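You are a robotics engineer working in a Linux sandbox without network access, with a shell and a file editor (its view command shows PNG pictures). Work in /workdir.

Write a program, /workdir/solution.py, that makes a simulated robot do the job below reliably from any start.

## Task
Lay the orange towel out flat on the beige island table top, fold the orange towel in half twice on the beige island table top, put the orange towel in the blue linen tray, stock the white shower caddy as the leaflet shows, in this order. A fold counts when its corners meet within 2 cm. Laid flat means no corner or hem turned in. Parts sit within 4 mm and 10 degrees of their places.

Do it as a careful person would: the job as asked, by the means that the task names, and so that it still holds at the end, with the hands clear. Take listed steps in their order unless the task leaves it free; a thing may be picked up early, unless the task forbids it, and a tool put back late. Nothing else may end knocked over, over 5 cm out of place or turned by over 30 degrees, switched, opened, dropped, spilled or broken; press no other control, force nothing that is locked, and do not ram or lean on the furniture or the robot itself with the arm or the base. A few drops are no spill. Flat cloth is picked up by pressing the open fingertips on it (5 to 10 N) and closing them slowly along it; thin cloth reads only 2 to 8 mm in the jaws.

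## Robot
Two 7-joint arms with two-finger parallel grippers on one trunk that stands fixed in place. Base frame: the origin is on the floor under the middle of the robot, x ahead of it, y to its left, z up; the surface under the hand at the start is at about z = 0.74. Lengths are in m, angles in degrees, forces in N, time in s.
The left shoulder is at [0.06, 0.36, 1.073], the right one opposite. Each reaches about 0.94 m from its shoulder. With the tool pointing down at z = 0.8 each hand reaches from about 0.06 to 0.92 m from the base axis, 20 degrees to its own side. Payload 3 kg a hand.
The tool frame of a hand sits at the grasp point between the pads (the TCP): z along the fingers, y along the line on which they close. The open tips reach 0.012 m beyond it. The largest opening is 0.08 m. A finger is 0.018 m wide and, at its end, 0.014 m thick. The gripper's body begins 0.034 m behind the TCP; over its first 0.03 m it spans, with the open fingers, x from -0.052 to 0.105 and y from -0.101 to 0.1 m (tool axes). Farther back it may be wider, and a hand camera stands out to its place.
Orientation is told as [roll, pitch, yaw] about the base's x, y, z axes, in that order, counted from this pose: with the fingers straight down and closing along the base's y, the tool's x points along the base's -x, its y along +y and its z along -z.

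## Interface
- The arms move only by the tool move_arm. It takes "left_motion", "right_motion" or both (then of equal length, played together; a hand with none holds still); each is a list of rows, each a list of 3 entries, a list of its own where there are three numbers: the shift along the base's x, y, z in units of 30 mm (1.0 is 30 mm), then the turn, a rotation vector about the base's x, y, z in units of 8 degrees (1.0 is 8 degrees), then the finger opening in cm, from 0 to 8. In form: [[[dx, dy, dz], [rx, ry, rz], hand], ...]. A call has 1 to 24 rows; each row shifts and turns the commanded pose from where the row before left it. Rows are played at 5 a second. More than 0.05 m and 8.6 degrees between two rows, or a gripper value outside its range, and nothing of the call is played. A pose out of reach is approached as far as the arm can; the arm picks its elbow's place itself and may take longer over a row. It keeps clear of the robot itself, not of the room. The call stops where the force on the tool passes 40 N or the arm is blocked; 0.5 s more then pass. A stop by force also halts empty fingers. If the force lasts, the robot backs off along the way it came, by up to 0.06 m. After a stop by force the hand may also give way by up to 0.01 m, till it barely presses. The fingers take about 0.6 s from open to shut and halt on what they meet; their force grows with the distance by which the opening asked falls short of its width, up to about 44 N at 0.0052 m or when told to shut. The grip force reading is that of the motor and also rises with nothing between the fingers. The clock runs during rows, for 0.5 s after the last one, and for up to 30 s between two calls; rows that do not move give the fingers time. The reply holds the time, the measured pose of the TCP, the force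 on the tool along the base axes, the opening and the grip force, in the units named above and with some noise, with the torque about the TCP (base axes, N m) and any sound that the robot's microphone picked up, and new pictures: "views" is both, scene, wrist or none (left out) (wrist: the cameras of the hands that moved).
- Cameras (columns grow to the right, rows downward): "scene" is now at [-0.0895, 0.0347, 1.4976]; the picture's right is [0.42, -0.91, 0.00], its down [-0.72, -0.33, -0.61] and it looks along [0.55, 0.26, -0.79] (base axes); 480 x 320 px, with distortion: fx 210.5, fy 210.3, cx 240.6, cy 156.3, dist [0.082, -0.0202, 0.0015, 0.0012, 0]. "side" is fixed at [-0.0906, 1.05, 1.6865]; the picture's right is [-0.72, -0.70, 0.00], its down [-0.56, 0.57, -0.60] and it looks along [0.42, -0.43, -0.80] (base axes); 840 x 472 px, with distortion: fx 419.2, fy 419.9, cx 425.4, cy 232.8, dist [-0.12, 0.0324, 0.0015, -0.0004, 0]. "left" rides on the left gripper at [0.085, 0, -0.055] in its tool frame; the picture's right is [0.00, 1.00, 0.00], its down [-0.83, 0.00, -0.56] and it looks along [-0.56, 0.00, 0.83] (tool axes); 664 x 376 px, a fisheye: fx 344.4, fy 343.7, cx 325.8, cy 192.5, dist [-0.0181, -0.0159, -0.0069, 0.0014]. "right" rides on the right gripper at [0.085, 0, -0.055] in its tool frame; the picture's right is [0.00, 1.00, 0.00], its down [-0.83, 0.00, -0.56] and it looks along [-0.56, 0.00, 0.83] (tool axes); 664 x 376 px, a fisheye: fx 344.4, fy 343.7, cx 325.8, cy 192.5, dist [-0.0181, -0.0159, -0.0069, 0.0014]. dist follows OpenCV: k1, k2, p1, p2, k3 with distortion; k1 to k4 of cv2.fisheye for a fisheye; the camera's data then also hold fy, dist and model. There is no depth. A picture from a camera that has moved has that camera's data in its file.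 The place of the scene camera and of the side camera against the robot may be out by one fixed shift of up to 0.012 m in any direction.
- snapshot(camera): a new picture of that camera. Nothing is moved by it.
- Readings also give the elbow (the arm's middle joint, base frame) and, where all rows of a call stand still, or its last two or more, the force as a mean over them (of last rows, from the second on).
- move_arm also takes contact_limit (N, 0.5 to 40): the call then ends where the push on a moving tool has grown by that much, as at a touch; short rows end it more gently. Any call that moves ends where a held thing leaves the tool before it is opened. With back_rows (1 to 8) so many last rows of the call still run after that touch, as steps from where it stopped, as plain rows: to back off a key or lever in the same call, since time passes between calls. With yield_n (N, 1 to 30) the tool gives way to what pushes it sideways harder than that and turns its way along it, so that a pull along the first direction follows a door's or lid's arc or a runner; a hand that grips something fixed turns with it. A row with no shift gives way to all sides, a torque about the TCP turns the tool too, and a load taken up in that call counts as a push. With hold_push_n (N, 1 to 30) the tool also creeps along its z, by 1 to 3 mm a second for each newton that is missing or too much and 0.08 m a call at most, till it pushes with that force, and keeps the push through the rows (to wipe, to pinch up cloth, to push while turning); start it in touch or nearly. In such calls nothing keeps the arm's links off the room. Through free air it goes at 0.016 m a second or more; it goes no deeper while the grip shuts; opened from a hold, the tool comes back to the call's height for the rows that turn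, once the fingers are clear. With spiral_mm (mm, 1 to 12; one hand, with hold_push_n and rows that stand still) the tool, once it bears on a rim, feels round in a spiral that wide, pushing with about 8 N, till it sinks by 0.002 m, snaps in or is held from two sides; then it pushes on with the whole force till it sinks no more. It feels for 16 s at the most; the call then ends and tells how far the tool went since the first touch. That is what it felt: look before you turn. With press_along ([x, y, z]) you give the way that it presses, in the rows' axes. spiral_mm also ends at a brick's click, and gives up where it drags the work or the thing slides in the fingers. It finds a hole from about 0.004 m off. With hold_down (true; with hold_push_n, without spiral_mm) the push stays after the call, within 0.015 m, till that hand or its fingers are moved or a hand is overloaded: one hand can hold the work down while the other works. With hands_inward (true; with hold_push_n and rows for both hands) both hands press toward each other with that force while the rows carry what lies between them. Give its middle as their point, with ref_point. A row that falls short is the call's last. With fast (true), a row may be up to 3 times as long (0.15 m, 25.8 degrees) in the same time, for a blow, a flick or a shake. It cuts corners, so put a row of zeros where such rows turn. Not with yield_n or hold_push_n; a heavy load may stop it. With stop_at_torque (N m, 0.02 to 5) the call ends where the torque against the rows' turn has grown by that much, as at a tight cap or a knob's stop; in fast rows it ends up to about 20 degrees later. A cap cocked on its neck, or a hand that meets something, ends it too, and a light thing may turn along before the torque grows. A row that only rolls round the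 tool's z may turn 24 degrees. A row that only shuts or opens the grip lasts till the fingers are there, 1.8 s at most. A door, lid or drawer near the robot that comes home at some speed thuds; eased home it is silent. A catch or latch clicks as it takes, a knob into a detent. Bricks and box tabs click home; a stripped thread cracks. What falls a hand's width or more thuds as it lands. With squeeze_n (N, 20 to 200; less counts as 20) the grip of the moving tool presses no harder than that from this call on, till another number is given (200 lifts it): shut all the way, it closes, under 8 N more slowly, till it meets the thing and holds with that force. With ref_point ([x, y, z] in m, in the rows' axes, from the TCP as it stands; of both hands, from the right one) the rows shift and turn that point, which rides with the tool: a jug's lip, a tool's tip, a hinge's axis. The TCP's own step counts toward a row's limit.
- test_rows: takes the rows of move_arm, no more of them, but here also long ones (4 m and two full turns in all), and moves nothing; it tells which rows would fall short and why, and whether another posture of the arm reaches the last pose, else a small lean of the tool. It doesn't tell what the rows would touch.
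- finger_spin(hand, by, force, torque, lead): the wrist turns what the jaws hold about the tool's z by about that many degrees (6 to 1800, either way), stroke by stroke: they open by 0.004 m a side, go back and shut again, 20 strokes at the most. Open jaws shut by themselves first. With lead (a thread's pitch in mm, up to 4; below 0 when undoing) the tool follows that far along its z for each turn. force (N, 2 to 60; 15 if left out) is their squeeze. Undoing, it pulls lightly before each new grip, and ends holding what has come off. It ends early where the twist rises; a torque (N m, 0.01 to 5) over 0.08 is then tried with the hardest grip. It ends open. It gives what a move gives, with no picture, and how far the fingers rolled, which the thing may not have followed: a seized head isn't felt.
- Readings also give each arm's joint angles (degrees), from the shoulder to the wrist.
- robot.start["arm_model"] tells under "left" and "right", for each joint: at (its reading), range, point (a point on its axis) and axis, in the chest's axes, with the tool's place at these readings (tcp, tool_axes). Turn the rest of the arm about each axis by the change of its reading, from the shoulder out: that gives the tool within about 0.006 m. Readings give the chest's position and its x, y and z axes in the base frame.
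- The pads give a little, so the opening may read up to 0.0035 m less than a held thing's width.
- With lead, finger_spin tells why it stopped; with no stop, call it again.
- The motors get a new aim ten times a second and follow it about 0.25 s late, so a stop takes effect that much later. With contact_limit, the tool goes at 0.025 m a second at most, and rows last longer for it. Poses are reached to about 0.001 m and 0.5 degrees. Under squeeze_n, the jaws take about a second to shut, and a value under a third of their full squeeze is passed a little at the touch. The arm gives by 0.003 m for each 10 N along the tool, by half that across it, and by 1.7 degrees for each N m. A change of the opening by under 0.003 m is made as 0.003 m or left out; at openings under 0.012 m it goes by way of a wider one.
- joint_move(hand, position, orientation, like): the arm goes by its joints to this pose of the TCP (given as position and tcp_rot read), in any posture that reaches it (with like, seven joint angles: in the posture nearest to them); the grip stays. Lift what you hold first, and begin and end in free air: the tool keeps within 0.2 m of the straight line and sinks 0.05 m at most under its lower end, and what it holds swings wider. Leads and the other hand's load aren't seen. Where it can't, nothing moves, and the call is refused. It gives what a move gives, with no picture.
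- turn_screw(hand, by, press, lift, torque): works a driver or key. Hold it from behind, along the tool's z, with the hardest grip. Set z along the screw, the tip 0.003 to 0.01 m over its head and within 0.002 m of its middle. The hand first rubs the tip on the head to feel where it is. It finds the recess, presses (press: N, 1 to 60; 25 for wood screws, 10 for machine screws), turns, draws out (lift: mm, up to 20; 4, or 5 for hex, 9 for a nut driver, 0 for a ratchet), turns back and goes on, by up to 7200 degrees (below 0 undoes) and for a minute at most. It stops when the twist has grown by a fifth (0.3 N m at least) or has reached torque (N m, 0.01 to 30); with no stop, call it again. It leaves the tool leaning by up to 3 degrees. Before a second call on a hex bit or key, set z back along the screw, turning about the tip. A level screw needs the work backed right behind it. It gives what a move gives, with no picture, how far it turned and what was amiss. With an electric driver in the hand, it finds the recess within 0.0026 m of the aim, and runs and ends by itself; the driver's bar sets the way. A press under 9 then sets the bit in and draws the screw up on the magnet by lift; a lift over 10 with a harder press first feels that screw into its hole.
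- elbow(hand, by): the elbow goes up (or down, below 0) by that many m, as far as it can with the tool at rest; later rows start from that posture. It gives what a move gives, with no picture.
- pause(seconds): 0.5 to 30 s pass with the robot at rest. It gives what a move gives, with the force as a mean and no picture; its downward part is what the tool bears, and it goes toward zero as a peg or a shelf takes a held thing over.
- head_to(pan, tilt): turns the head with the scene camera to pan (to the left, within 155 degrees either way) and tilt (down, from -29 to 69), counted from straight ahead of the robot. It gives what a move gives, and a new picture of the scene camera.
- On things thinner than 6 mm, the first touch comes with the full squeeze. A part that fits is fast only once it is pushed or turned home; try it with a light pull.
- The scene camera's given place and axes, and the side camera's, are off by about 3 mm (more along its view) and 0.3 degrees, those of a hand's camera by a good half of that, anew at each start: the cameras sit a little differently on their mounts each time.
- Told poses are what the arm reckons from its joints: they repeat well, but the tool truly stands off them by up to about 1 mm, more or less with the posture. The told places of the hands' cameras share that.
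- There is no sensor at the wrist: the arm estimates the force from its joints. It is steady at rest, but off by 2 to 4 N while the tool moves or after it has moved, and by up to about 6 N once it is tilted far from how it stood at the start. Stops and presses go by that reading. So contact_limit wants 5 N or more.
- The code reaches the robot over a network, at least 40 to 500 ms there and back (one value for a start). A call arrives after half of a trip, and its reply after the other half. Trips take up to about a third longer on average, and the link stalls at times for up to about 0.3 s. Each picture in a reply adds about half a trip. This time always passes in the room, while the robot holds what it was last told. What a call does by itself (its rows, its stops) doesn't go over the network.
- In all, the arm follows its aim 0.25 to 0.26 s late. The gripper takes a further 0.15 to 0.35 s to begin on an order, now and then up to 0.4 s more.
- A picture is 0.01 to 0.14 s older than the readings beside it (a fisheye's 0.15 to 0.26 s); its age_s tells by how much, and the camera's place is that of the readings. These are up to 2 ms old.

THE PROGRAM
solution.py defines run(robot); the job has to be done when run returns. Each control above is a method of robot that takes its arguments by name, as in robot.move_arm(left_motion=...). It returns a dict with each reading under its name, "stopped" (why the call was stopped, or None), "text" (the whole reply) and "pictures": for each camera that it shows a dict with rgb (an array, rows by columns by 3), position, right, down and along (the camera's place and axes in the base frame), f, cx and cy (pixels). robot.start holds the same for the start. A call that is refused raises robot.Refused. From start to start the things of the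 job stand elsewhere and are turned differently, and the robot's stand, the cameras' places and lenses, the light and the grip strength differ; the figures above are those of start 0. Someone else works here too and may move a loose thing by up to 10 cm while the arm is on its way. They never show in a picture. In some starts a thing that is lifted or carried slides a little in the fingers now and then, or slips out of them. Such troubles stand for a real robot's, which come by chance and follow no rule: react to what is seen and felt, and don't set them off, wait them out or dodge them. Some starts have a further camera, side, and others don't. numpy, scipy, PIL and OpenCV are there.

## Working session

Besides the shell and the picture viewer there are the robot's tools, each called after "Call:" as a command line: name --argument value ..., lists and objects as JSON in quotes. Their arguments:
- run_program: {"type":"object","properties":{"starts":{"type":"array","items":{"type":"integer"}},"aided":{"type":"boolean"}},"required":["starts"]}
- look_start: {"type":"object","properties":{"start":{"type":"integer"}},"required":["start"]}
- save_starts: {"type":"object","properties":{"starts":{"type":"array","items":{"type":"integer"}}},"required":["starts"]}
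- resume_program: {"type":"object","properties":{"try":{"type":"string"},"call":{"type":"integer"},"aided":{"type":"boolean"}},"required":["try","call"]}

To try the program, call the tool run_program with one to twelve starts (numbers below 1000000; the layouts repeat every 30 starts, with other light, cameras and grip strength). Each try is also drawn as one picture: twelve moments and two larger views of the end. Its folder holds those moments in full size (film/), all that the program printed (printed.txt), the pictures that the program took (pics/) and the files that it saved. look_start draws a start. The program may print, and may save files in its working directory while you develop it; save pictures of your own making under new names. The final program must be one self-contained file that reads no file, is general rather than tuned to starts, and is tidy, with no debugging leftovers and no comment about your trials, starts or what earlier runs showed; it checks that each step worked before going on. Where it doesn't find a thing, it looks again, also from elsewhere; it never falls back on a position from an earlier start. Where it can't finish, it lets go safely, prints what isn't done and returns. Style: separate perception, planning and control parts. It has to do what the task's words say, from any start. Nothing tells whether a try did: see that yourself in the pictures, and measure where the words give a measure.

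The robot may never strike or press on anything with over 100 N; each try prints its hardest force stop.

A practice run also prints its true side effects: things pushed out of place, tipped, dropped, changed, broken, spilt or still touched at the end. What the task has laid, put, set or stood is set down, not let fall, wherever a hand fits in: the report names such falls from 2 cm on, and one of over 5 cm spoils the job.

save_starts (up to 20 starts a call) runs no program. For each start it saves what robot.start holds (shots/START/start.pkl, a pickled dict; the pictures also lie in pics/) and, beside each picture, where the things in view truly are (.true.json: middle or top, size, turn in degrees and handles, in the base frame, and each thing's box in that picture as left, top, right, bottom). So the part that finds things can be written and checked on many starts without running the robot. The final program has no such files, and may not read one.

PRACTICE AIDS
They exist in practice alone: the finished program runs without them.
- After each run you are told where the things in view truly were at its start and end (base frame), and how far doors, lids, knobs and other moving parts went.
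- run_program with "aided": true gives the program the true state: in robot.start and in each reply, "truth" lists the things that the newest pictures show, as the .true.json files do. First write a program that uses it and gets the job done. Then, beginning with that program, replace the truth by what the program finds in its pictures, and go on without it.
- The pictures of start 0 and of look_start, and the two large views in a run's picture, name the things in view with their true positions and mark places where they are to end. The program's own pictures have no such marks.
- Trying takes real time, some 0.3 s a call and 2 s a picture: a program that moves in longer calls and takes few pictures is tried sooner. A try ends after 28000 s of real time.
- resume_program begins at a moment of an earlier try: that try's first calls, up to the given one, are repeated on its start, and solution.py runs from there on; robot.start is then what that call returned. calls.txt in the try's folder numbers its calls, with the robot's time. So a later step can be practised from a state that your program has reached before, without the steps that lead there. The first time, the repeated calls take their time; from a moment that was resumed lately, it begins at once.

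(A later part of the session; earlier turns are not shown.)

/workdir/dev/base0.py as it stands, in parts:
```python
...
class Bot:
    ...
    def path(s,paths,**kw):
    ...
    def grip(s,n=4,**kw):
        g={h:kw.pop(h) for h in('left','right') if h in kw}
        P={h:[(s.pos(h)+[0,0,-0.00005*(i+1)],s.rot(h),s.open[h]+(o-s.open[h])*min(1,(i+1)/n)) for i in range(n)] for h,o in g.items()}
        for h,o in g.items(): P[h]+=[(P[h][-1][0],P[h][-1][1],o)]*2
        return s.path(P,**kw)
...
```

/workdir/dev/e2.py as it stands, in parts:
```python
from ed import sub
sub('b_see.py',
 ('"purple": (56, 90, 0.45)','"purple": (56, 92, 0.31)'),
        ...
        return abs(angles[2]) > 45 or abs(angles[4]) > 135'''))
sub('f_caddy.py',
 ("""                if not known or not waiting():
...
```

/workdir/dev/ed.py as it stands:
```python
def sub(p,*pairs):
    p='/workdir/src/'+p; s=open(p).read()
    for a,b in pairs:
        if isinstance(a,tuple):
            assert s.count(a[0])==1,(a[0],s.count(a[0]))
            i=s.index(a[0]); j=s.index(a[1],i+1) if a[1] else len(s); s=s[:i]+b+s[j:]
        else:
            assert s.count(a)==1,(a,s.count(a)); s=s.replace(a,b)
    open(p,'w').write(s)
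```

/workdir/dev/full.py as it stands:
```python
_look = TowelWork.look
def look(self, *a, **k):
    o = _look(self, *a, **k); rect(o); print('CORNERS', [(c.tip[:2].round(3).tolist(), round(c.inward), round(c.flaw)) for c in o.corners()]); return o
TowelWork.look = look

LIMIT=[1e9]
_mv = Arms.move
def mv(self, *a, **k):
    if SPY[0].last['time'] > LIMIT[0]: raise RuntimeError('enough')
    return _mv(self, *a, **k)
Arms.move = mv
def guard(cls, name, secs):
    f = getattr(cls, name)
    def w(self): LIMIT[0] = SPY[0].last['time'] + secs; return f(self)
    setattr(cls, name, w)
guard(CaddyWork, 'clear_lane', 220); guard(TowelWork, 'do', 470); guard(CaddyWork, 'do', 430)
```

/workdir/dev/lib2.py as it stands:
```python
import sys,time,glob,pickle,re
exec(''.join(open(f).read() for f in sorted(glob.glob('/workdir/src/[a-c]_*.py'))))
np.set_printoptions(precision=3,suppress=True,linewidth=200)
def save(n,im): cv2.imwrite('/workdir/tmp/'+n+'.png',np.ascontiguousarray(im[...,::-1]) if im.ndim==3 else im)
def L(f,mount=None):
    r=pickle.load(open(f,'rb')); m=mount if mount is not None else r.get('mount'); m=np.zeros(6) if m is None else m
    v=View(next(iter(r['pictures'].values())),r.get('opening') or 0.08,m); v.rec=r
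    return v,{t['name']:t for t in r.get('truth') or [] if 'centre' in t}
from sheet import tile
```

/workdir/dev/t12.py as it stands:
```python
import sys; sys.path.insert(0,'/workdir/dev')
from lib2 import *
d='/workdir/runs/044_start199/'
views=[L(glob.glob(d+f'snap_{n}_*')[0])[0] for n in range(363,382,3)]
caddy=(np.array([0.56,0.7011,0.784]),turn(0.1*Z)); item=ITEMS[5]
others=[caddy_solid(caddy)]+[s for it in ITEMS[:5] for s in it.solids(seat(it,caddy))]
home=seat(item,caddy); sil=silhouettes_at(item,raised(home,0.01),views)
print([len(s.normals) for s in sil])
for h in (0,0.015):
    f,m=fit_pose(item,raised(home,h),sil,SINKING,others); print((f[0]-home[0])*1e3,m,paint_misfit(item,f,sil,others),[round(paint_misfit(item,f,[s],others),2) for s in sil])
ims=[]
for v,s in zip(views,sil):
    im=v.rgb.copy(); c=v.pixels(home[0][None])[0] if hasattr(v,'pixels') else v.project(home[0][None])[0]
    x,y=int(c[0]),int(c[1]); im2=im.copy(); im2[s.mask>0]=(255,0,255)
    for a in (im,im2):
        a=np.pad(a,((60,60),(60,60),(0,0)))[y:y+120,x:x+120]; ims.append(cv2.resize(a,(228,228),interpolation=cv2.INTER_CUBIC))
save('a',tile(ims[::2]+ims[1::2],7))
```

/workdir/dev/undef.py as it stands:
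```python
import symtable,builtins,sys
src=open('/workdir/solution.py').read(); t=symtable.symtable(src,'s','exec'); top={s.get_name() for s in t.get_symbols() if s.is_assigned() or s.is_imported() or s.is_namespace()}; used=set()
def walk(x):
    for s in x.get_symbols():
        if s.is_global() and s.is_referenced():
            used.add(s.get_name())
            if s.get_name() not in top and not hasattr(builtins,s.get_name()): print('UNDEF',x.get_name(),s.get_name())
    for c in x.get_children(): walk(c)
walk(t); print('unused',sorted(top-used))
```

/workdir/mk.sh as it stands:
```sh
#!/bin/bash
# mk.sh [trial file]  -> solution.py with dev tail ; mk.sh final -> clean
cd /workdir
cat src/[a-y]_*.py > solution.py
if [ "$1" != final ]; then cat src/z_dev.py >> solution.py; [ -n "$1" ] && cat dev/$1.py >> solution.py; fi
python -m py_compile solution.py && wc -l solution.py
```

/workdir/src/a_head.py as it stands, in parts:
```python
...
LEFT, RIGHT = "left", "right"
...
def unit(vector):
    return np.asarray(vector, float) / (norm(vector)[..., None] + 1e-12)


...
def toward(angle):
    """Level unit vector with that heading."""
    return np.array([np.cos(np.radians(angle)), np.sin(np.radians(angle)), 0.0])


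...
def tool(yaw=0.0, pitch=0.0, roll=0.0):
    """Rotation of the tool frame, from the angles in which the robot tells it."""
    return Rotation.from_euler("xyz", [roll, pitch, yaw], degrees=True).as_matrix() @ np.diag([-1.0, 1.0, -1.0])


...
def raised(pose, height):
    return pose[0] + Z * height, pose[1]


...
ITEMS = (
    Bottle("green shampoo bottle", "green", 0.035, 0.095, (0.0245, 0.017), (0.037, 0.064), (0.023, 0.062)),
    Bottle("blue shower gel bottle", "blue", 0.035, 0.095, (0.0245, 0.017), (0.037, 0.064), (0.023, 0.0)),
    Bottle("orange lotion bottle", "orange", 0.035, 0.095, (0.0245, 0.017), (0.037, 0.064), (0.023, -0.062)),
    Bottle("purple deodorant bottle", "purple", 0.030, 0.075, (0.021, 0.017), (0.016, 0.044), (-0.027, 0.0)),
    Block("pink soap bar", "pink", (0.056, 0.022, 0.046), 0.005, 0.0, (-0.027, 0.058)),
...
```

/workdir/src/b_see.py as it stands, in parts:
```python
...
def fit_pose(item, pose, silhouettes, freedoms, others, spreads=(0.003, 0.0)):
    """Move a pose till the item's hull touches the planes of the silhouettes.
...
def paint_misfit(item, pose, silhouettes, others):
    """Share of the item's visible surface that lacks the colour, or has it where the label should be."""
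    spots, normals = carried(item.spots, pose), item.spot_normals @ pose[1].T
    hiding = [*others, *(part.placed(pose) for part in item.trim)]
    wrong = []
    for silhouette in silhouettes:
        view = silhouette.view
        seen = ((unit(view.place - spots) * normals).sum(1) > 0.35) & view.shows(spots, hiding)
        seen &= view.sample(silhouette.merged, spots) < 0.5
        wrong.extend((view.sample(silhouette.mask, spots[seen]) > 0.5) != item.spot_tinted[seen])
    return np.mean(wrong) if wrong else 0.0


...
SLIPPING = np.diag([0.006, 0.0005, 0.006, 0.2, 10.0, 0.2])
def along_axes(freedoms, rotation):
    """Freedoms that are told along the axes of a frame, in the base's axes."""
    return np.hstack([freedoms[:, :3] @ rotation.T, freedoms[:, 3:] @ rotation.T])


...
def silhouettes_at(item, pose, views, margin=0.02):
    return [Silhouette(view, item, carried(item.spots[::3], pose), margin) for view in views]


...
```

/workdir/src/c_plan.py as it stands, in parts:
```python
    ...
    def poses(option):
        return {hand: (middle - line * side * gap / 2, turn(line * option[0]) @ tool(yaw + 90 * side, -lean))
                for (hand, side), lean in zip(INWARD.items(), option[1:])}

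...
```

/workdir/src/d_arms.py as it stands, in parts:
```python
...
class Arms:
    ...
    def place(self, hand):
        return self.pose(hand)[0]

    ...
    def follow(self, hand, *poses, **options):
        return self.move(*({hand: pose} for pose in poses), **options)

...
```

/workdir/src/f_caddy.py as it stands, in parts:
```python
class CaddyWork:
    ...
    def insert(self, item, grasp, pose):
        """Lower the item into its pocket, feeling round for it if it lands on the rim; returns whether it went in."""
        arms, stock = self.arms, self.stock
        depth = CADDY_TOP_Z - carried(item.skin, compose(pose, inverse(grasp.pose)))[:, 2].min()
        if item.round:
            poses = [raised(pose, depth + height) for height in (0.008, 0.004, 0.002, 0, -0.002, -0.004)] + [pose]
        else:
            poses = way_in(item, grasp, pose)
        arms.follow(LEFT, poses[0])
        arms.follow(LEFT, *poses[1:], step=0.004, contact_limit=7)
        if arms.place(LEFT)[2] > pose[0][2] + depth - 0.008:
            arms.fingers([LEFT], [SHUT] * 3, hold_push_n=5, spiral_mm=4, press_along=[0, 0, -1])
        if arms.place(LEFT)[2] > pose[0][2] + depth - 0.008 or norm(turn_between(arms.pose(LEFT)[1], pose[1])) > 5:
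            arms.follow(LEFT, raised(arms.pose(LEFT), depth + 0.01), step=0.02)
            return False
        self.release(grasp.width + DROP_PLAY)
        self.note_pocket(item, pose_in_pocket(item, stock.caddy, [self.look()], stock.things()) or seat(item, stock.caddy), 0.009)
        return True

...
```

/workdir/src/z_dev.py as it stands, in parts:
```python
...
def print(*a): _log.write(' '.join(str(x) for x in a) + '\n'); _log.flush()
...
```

View /workdir/tmp/a.png

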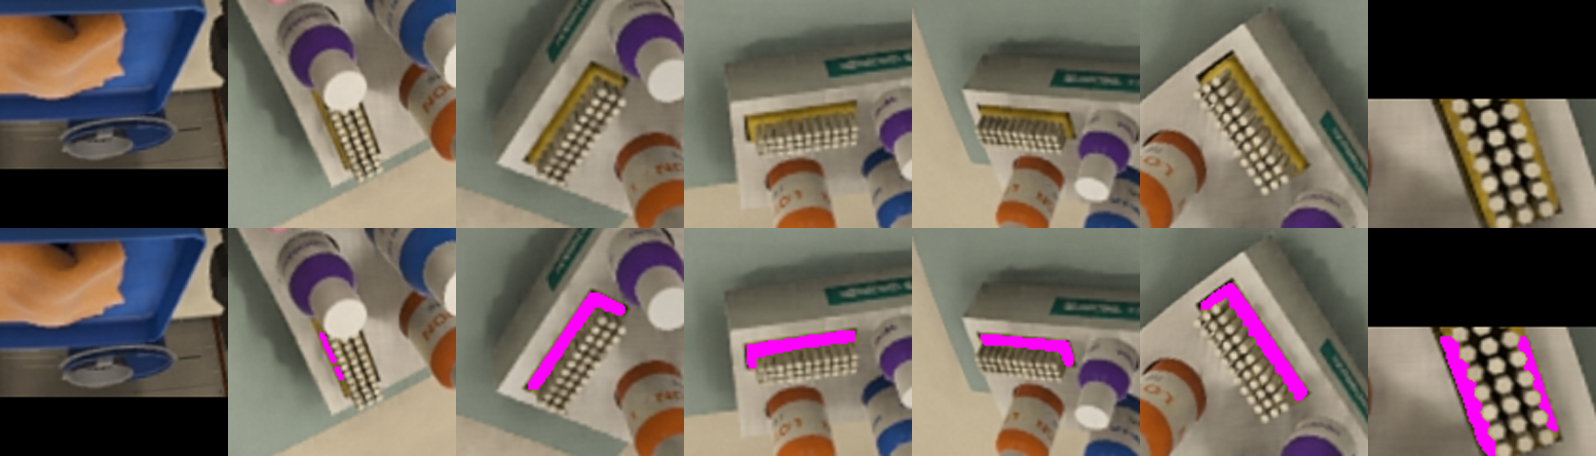

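```bash
cd /workdir; python - <<'E'
import sys; sys.path.insert(0,'/workdir/dev')
from ed import sub
sub('b_see.py', ('    return np.mean(wrong) if wrong else 0.0\n','    return sum(wrong) / max(len(wrong), 20)\n'),
 ('''lacks the colour, or has it where the label should be."""''','''lacks the colour, or has it where the label should be.

    A few spots alone count for less.
    """'''))
E
python dev/t12.py; awk '/> transfer/{n++} {print n": "$0}' runs/044_start180/log.txt | grep -E -A62 -m1 'insert pink' | grep -vE 'go_over|is_above|> look|< look|check_' | cut -c1-250; grep -n -B3 -A22 'def way_in' src/c_stock.py
```

```text
[0, 36, 36, 36, 36, 36, 36]
[ 0.191  0.343 -1.003] 0.15345162616558608 0.25 [0.0, 0.0, np.float64(0.05), np.float64(0.05), np.float64(0.15), np.float64(0.0), 0.0]
[ 0.187  0.345 -0.979] 0.15318313381916893 0.3 [0.0, 0.0, np.float64(0.05), np.float64(0.05), np.float64(0.15), np.float64(0.05), 0.0]
6: > insert pink G([24.  0. 21.] w=22) P([0.5336, 0.7818, 0.804] z=[0.0, -0.5, -0.87] x=-89.9) real=1254
6:   275 t=456 m  l: [0.5279, 0.7789, 0.844] [-11.8, 22.4, 85.0] F[-1.9, -0.3, 0.5] o=0.0213 j=[-44, 37, -3, 100, 30, 58, 21] 
6:   276 t=458 m {'contact_limit': 7} l: [0.5273, 0.7792, 0.8357] [-11.7, 22.5, 85.1] F[-2.3, -1.6, 1.6] o=0.0213 j=[-44, 38, -3, 100, 30, 58, 21] stopped in row 4 (left hand): the force on the tool changed by as much as was asked; the c
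6:   277 t=463 m {'hold_push_n': 5, 'spiral_mm': 4, 'press_along': [0, 0, -1]} l: [0.5251, 0.7776, 0.8292] [-11.7, 22.1, 84.0] F[-3.2, -1.6, 1.8] o=0.0213 j=[-44, 38, -3, 100, 30, 57, 20] stopped in row 3 (left hand): it sank and bears again, or is h
6:   278 t=464 m  l: [0.5251, 0.7772, 0.8625] [-11.7, 22.1, 83.9] F[-1.8, 0.1, -1.2] o=0.0213 j=[-44, 34, -4, 101, 29, 60, 21] 
6: < insert False
6:   279 t=465 m  l: [0.5341, 0.7822, 0.8481] [-0.3, 30.1, 90.0] F[-2.2, 0.8, 0.4] o=0.0213 j=[-43, 44, -5, 85, 24, 76, 31] 
6:   280 t=466 m  l: [0.534, 0.7822, 0.8483] [-0.3, 30.1, 90.0] F[-2.3, 0.7, 0.6] o=0.0213 j=[-43, 44, -5, 85, 24, 76, 31] 
6:   281 snap left c_look
6: = held_pose pink SAME P([0.5342, 0.7582, 0.8273] z=[-0.0, 0.0, 1.0] x=90.1) vs true [-0.8  1.2  2.3] t3 y90.0 shift [0. 0. 0.] turn [0. 0. 0.] cpu=0.0
6: = fit_caddy None cpu=0.0
6: > insert pink G([24.  0. 21.] w=22) P([0.5336, 0.7818, 0.804] z=[0.0, -0.5, -0.87] x=-89.9) real=1281
6:   282 t=467 m  l: [0.5275, 0.7792, 0.8434] [-11.7, 22.5, 84.7] F[-1.7, 1.2, 0.8] o=0.0213 j=[-44, 37, -4, 100, 30, 58, 21] 
6:   283 t=469 m {'contact_limit': 7} l: [0.526, 0.7791, 0.8324] [-11.7, 22.8, 84.6] F[-4.9, 0.4, -0.1] o=0.0213 j=[-44, 38, -3, 99, 30, 58, 20] stopped in row 5 (left hand): the force on the tool changed by as much as was asked; the c
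6:   284 t=475 m {'hold_push_n': 5, 'spiral_mm': 4, 'press_along': [0, 0, -1]} l: [0.525, 0.7782, 0.8216] [-12.6, 23.5, 85.0] F[-2.2, 0.1, 1.7] o=0.0213 j=[-45, 39, -3, 100, 32, 57, 19] stopped in row 3 (left hand): it sank and bears again, or is hel
6:   285 t=476 m  l: [0.5248, 0.7776, 0.8553] [-12.7, 23.5, 85.0] F[-0.8, 0.2, 0.0] o=0.0213 j=[-45, 35, -3, 100, 31, 60, 20] 
6: < insert False
6:   286 t=477 m  l: [0.5338, 0.7817, 0.8487] [0.0, 29.7, 90.1] F[-1.4, 0.7, 0.1] o=0.0213 j=[-43, 44, -5, 85, 24, 75, 31] 
6:   287 t=478 m  l: [0.5337, 0.7817, 0.8483] [0.0, 29.7, 90.1] F[-1.0, 0.6, 0.1] o=0.0213 j=[-43, 44, -5, 86, 24, 75, 31] 
6:   288 snap left c_look
6: = held_pose pink SAME P([0.5337, 0.7578, 0.8272] z=[0.0, -0.01, 1.0] x=90.1) vs true [-0.3  0.8  2.2] t3 y90.0 shift [0. 0. 0.] turn [0. 0. 0.] cpu=0.0
6: = fit_caddy None cpu=0.0
6: > insert pink G([24.  0. 21.] w=22) P([0.5336, 0.7818, 0.804] z=[0.0, -0.5, -0.87] x=-89.9) real=1308
6:   289 t=479 m  l: [0.5283, 0.7796, 0.8429] [-11.6, 22.6, 84.6] F[-0.8, 0.3, -1.4] o=0.0213 j=[-44, 37, -4, 99, 30, 59, 21] 
6:   290 t=480 m {'contact_limit': 7} l: [0.5274, 0.7797, 0.8351] [-12.1, 22.5, 84.9] F[-1.6, 0.2, 2.0] o=0.0213 j=[-44, 38, -3, 100, 30, 58, 20] stopped in row 4 (left hand): the force on the tool changed by as much as was asked; the c
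6:   291 t=486 m {'hold_push_n': 5, 'spiral_mm': 4, 'press_along': [0, 0, -1]} l: [0.5266, 0.7767, 0.8288] [-11.5, 21.1, 84.1] F[-2.8, 0.9, 3.8] o=0.0213 j=[-44, 38, -4, 101, 30, 56, 20] stopped in row 3 (left hand): it sank and bears again, or is he
6:   292 t=487 m  l: [0.5264, 0.7769, 0.8625] [-11.4, 21.2, 84.1] F[-3.2, -0.8, -0.4] o=0.0213 j=[-43, 34, -4, 101, 29, 59, 21] 
6: < insert False
6:   293 t=488 m  l: [0.5337, 0.7818, 0.8484] [0.0, 30.0, 90.1] F[-3.2, 0.2, -0.8] o=0.0213 j=[-43, 44, -6, 85, 24, 76, 31] 
6:   294 t=489 m  l: [0.5338, 0.7818, 0.8484] [0.0, 30.0, 90.0] F[-2.9, 0.1, -0.6] o=0.0213 j=[-43, 44, -6, 85, 24, 76, 31] 
6:   295 snap left c_look
6: = held_pose pink SAME P([0.5338, 0.7578, 0.8274] z=[0.0, 0.0, 1.0] x=90.0) vs true [-0.2  0.8  2.4] t3 y90.0 shift [0. 0. 0.] turn [0. 0. 0.] cpu=0.0
6: = fit_caddy None cpu=0.0
6: > insert pink G([24.  0. 21.] w=22) P([0.5336, 0.7818, 0.804] z=[0.0, -0.5, -0.87] x=-89.9) real=1336
6:   296 t=490 m  l: [0.5282, 0.7794, 0.8431] [-11.9, 22.3, 84.9] F[-3.4, 0.4, -0.3] o=0.0213 j=[-44, 37, -4, 100, 30, 58, 21] 
6:   297 t=492 m {'contact_limit': 7} l: [0.527, 0.7794, 0.8348] [-11.9, 22.6, 84.8] F[-2.9, 1.0, 3.0] o=0.0213 j=[-44, 38, -4, 99, 30, 58, 20] stopped in row 4 (left hand): the force on the tool changed by as much as was asked; the c
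6:   298 t=496 m {'hold_push_n': 5, 'spiral_mm': 4, 'press_along': [0, 0, -1]} l: [0.5258, 0.7797, 0.8295] [-11.5, 21.6, 85.5] F[-2.9, -0.5, 1.5] o=0.0213 j=[-44, 38, -4, 100, 30, 56, 20] stopped in row 3 (left hand): it sank and bears again, or is h
6:   299 t=497 m  l: [0.5257, 0.7798, 0.863] [-11.5, 21.6, 85.5] F[-1.2, -0.3, -1.3] o=0.0213 j=[-43, 34, -5, 101, 30, 59, 22] 
6: < insert False
6:   300 t=498 m  l: [0.5343, 0.7822, 0.8485] [-0.2, 30.1, 89.9] F[-3.3, 0.1, -0.5] o=0.0213 j=[-43, 44, -6, 85, 25, 76, 31] 
105-    return eased(LEFT, place, (yaw0 + yaw1) / 2) if norm(lean1 - lean0) > 55 else None
106-
107-
108:def way_in(item, grasp, pose):
109-    """Poses that dip a block's far front corner into its pocket, slide it to the walls and right the block."""
110-    middle, axes = compose(pose, inverse(grasp.pose))
111-    far, front = axes[:, 0] * np.copysign(1, -grasp.pose[0][0]), axes[:, 1] * np.copysign(1, -axes[0, 1])
112-    corner = middle + (far * item.size[0] + front * item.size[1] - Z * item.height) / 2
113-    poses = []
114-    for inset, height, tilt in ((3.2, 8, 1), (3.2, -3, 1), (-1.5, -3.5, 1), (-1.2, -4, 0.5), (-0.8, -6, 0)):
115-        rotation = turn(np.cross(Z, 7 * far + 11 * front) * tilt)
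116-        place = at_height(corner - (far + front) * inset / 1000, CADDY_TOP_Z + height / 1000)
117-        poses.append((place + rotation @ (pose[0] - corner), rotation @ pose[1]))
118-    return [*poses, (at_height(poses[-1][0], pose[0][2]), pose[1])]
119-
120-
121-class Stock:
122-    """What is known of the caddy, its board, the items, the towel and the free table round them."""
123-
124-    def __init__(self, table, caddy, board, heap, spots):
125-        self.table, self.caddy, self.board, self.heap, self.spots = table, caddy, board, heap, spots
126-        self.loose, self.seated = {}, []
127-
128-    def poses(self):
129-        return self.loose | {item: seat(item, self.caddy) for item in self.seated}
130-
```

```bash
cd /workdir; cat > dev/t13.py <<'E'
import sys; sys.path.insert(0,'/workdir/dev')
from lib2 import *
for d in sorted(glob.glob('/workdir/runs/0[34]*')):
    try: lines=open(d+'/log.txt').read().split('\n')
    except: continue
    for i,l in enumerate(lines):
        m=re.match(r'= held_pose (pink|yellow) (\w+) P\((\[.*?\]) z=(\[.*?\]) x=(.*?)\)',l)
        if not m: continue
        n=[re.match(r'\s+(\d+) snap',x) for x in lines[i-4:i]]; n=[x for x in n if x][-1][1]
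        fs=glob.glob(d+f'/snap_{int(n):03d}_*')
        if not fs: continue
        v,T=L(fs[0]); item=[it for it in ITEMS if it.colour==m[1]][0]
        if item.name not in T or 'reading' not in v.rec: continue
        z=unit(np.array(eval(m[4]))); x=toward(float(m[5])); x=unit(x-Z*(x@z)/z[2]) if abs(z[2])>0.5 else None
        if x is None: continue
        pose=(np.array(eval(m[3])),np.column_stack([x,np.cross(z,x),z]))
        r=v.rec['reading']; ro,pi,ya=r['left_tcp_rot']; grip=(np.array(r['left_position']),tool(ya,pi,ro))
        sil=silhouettes_at(item,pose,[v],0.025)
        f,mis=fit_pose(item,pose,sil,along_axes(SLIPPING,grip[1]),[],(0.006,0.002,0.0))
        t=np.array(T[item.name]['centre']); nxt=[x[:16] for x in lines[i:i+40] if x.startswith('< insert')][:1]
        print(d[-12:],m[1],m[2],'prior',((pose[0]-t)*1e3).round(1),'fit',((f[0]-t)*1e3).round(1),'tilt true',T[item.name]['tilt'],'fit %.1f'%np.degrees(np.arccos(abs(f[1][2,2]))),'mis %.2f'%mis,nxt)
E
python dev/t13.py | tail -70
```

```text
043_start150 pink SAME prior [ 0.6  0.6 -0.5] fit [ 0.9 -1.9  0.4] tilt true 0 fit 2.7 mis 0.01 ['< insert True']
043_start150 pink SAME prior [-0.3 -1.7  0.4] fit [ 0.2 -1.3  0.3] tilt true 0 fit 1.6 mis 0.01 []
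043_start150 pink SAME prior [ 0.1 -1.1 -0.5] fit [ 0.2 -2.2  0.5] tilt true 1 fit 2.3 mis 0.01 ['< insert True']
043_start150 yellow SAME prior [-0.2  0.   0. ] fit [ 0.5 -1.7  0.4] tilt true 1 fit 1.6 mis 0.03 ['< insert True']
043_start152 pink SAME prior [-0.4 -2.   1.9] fit [-0.6 -9.4 14.9] tilt true 4 fit 5.0 mis 0.64 ['< insert True']
043_start152 yellow SAME prior [-0.4  1.6  1.3] fit [-1.2  0.2 -5. ] tilt true 4 fit 3.6 mis 0.04 ['< insert True']
043_start161 pink SAME prior [-0.2 -1.2 -0.5] fit [-1.  -0.5  1.1] tilt true 1 fit 0.8 mis 0.02 ['< insert True']
043_start161 yellow SAME prior [-1.2  0.6  0.4] fit [-1.   0.9 -0. ] tilt true 1 fit 1.0 mis 0.02 []
043_start161 yellow SAME prior [ 0.2 -0.4  2.1] fit [-0.5  0.6 -0.4] tilt true 4 fit 3.4 mis 0.02 ['< insert True']
043_start163 pink SAME prior [-0.4 -0.5  0.3] fit [-0.3  0.6  0.1] tilt true 0 fit 0.8 mis 0.03 []
043_start163 pink SAME prior [-1.3  0.  -0.8] fit [-0.8  1.2  0.3] tilt true 0 fit 3.9 mis 0.04 []
043_start169 pink SAME prior [-0.4  0.9  0.9] fit [-0.6  0.3  0.8] tilt true 0 fit 0.1 mis 0.02 []
043_start169 pink SAME prior [-0.3  0.6  0.2] fit [-0.8  0.1  0.7] tilt true 1 fit 0.7 mis 0.01 []
043_start169 pink SAME prior [-1.4  0.6 -0.3] fit [-1.3  0.5  0.2] tilt true 0 fit 1.3 mis 0.01 []
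043_start169 pink SAME prior [-0.6  0.7  0.8] fit [-1.2  0.4  1.2] tilt true 1 fit 0.9 mis 0.02 []
043_start169 pink SAME prior [ 0.3 -0.2  1.2] fit [-1.  -0.5  0.9] tilt true 0 fit 0.7 mis 0.01 []
043_start169 pink SAME prior [ 0.6  0.  -0.1] fit [-0.3 -0.1 -0.1] tilt true 1 fit 0.1 mis 0.01 []
043_start169 pink SAME prior [ 0.3  0.4 -0.8] fit [-0.6  0.   0.1] tilt true 0 fit 1.1 mis 0.01 []
043_start169 pink SAME prior [ 0.4 -0.2 -0.1] fit [-0.8 -0.6  0.5] tilt true 0 fit 1.0 mis 0.01 []
043_start169 pink SAME prior [-0.7  0.7 -0.7] fit [-1.2  0.2  0.1] tilt true 0 fit 0.8 mis 0.01 []
043_start169 pink SAME prior [ 0.7 -0.1  0.5] fit [-0.4 -0.3  0.9] tilt true 0 fit 1.1 mis 0.01 []
043_start169 pink SAME prior [ 0.   0.6 -0.2] fit [-0.9  0.5  0.7] tilt true 0 fit 1.2 mis 0.01 []
043_start169 pink SAME prior [-0.8  0.7 -0.4] fit [-1.2  0.4  0.2] tilt true 1 fit 1.0 mis 0.01 []
043_start169 pink SAME prior [-0.3  0.8  0.2] fit [-0.9  0.3  0.5] tilt true 1 fit 1.6 mis 0.01 []
043_start169 pink SAME prior [-1.5  0.1  1.1] fit [-1.3 -0.4  1.1] tilt true 0 fit 1.2 mis 0.01 []
043_start169 pink SAME prior [0.5 0.5 0.2] fit [-0.3  0.1  0.7] tilt true 0 fit 1.3 mis 0.02 []
043_start169 pink SAME prior [-0.6  0.8  0.5] fit [-0.9  0.2  0.7] tilt true 1 fit 0.7 mis 0.02 []
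043_start169 pink SAME prior [-0.9  0.2 -0.7] fit [-1.1 -0.3  0.4] tilt true 0 fit 1.5 mis 0.01 []
043_start169 pink SAME prior [-0.3  0.6  0. ] fit [-0.9  0.5  0.6] tilt true 1 fit 1.6 mis 0.02 []
043_start169 pink SAME prior [-1.   0.3  0.4] fit [-0.9  0.1  0. ] tilt true 1 fit 0.6 mis 0.02 []
043_start169 pink SAME prior [ 0.   0.  -0.1] fit [-0.2 -0.3 -0. ] tilt true 0 fit 0.4 mis 0.01 []
043_start169 pink SAME prior [-0.5  0.3  0.1] fit [-0.7 -0.2  0.6] tilt true 0 fit 1.1 mis 0.01 []
043_start169 pink SAME prior [0.6 0.4 0.9] fit [-0.2  0.2  0.2] tilt true 0 fit 0.0 mis 0.02 []
043_start169 pink SAME prior [-0.7  0.4  1.2] fit [-0.7 -0.1  0.6] tilt true 0 fit 0.1 mis 0.01 []
043_start173 pink SAME prior [-0.4 -2.1 -1. ] fit [ 1.3 -1.2  1.1] tilt true 6 fit 6.1 mis 0.04 []
043_start173 pink SAME prior [0.  1.5 0.2] fit [ 0.7 -1.5  1.4] tilt true 1 fit 3.4 mis 0.02 ['< insert False']
043_start173 pink SAME prior [ 0.3  3.2 -3. ] fit [ 0.5 -0.9  0.6] tilt true 8 fit 5.6 mis 0.08 ['< insert True']
043_start173 pink SAME prior [ 0.3 -1.9  0.7] fit [ 1.3 -1.4 -0.8] tilt true 0 fit 1.4 mis 0.02 []
043_start173 pink SAME prior [ 0.9 -0.1 -0.6] fit [ 1.4 -1.8  1.9] tilt true 1 fit 3.2 mis 0.01 ['< insert True']
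043_start173 yellow SAME prior [ 0.4 -1.6  1.2] fit [ 1.  -0.7  1.4] tilt true 0 fit 0.1 mis 0.02 ['< insert True']
043_start174 pink SAME prior [-0.3 -1.9  0.3] fit [-0.6 -1.1  1.4] tilt true 2 fit 1.4 mis 0.01 ['< insert True']
043_start174 yellow SAME prior [-0.4 -0.3 -0.8] fit [-0.9 -0.8 -2.8] tilt true 1 fit 4.1 mis 0.02 ['< insert True']
043_start177 pink SAME prior [-0.1 -0.4  2.2] fit [-0.2 -0.8  1. ] tilt true 4 fit 2.6 mis 0.14 ['< insert True']
043_start177 yellow SAME prior [-0.8  0.1 -0.4] fit [-0.8  0.1 -0.4] tilt true 12 fit 12.1 mis 1.00 []
043_start177 yellow SAME prior [ 0.  -0.6 -0.7] fit [ 0.6 -0.   0.2] tilt true 1 fit 1.0 mis 0.03 ['< insert True']
043_start178 pink SAME prior [ 1.2 -0.8 -0.5] fit [ 0.4  1.2 -0.1] tilt true 2 fit 0.9 mis 0.21 ['< insert True']
043_start178 yellow SAME prior [0.1 0.6 0.2] fit [-0.6  0.2 -0.2] tilt true 2 fit 0.4 mis 0.02 ['< insert True']
043_start179 pink SAME prior [ 0.4 -0.3  0.8] fit [-0.1  0.8  0.7] tilt true 1 fit 0.8 mis 0.17 ['< insert True']
043_start179 yellow SAME prior [ 0.1  0.1 -0.4] fit [ 0.1  0.1 -0.4] tilt true 12 fit 11.9 mis 1.00 []
043_start179 yellow SAME prior [ 0.3  0.2 -0.7] fit [-0.2  0.5  0.1] tilt true 1 fit 0.9 mis 0.02 ['< insert True']
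044_start180 pink SAME prior [-0.2  1.8  0.4] fit [ -0.3 -13.7   4.4] tilt true 0 fit 11.5 mis 0.50 ['< insert False']
044_start180 pink SAME prior [-0.8  1.2  2.3] fit [-0.6 -7.2 13.1] tilt true 3 fit 2.6 mis 0.68 ['< insert False']
044_start180 pink SAME prior [-0.3  0.8  2.2] fit [-0.2 -7.9 13.4] tilt true 3 fit 7.5 mis 0.69 ['< insert False']
044_start180 pink SAME prior [-0.2  0.8  2.4] fit [ 0.1 -8.2 16.7] tilt true 3 fit 9.6 mis 0.56 ['< insert False']
044_start180 pink SAME prior [-0.9  1.2  2.2] fit [ -0.9 -11.    3. ] tilt true 2 fit 12.8 mis 0.65 ['< insert False']
044_start180 pink SAME prior [-0.2  1.3  2.2] fit [-0.1 -8.8 10.7] tilt true 2 fit 4.1 mis 0.71 ['< insert True']
044_start180 yellow SAME prior [-0.6  1.7 -1. ] fit [ 0.2  0.2 -1.8] tilt true 1 fit 0.3 mis 0.12 ['< insert True']
044_start184 pink SAME prior [ 0.6 -0.1 -0.1] fit [-0.2 -0.4  1.6] tilt true 1 fit 1.9 mis 0.02 ['< insert True']
044_start184 yellow SAME prior [ 0.3 -0.7  0.4] fit [ 0.1  1.3 -2.8] tilt true 0 fit 3.2 mis 0.02 ['< insert True']
044_start193 pink SAME prior [-0.4  0.6  0.2] fit [-1.   1.7 -0.8] tilt true 0 fit 1.7 mis 0.02 []
044_start193 pink SAME prior [ 0.5 -0.4 -0.1] fit [ 0.5 -1.  -0.2] tilt true 0 fit 1.6 mis 0.14 ['< insert True']
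044_start193 yellow SAME prior [ 0.5  0.  -1.2] fit [ 0.   1.6 -0.3] tilt true 1 fit 0.6 mis 0.01 ['< insert True']
044_start197 pink SAME prior [-0.3 -0.9  0.8] fit [ 0.6  0.1 -0. ] tilt true 1 fit 0.1 mis 0.21 ['< insert True']
044_start197 yellow SAME prior [ 0.3  0.3 -0.7] fit [ 0.4  0.9 -2.5] tilt true 1 fit 3.0 mis 0.03 ['< insert True']
044_start199 pink SAME prior [-0.6  0.1  0.1] fit [-1.1 -0.2  1.8] tilt true 1 fit 0.9 mis 0.10 ['< insert True']
044_start199 yellow SAME prior [0.6 0.4 1.2] fit [-0.   1.4 -2.8] tilt true 2 fit 5.7 mis 0.08 ['< insert True']
044_start200 pink SAME prior [ 0.7  0.7 -0.7] fit [0.2 2.1 0.5] tilt true 1 fit 0.2 mis 0.18 ['< insert True']
044_start200 yellow SAME prior [ 0.3  0.4 -0.4] fit [0.2 1.1 0.4] tilt true 1 fit 0.6 mis 0.01 ['< insert True']
044_start201 pink SAME prior [0.4 0.3 0.2] fit [ 0.6 -1.9  1.1] tilt true 1 fit 2.6 mis 0.01 ['< insert True']
044_start201 yellow SAME prior [ 0.1 -0.1  0.2] fit [0.3 2.8 0.2] tilt true 1 fit 2.1 mis 0.01 ['< insert True']
```

```bash
cd /workdir; python - <<'E'
import sys; sys.path.insert(0,'/workdir/dev')
from ed import sub
sub('f_caddy.py', ('''        arms.follow(LEFT, poses[0])
        arms.follow(LEFT, *poses[1:], step=0.004, contact_limit=7)
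''','''        arms.follow(LEFT, poses[0])
        arms.follow(LEFT, poses[1], step=0.004, contact_limit=7)
        early = np.clip(arms.place(LEFT)[2] - poses[1][0][2], 0, 0.005)
        arms.follow(LEFT, *(raised(each, early) for each in poses[2:-1]), poses[-1], step=0.004, contact_limit=7)
'''))
E
sed -i 's/guard(TowelWork, .do., 470)/guard(TowelWork, "do", 520)/' dev/full.py; ./mk.sh full; python dev/undef.py
```

```text
2188 solution.py
unused ['START', 'run']
```

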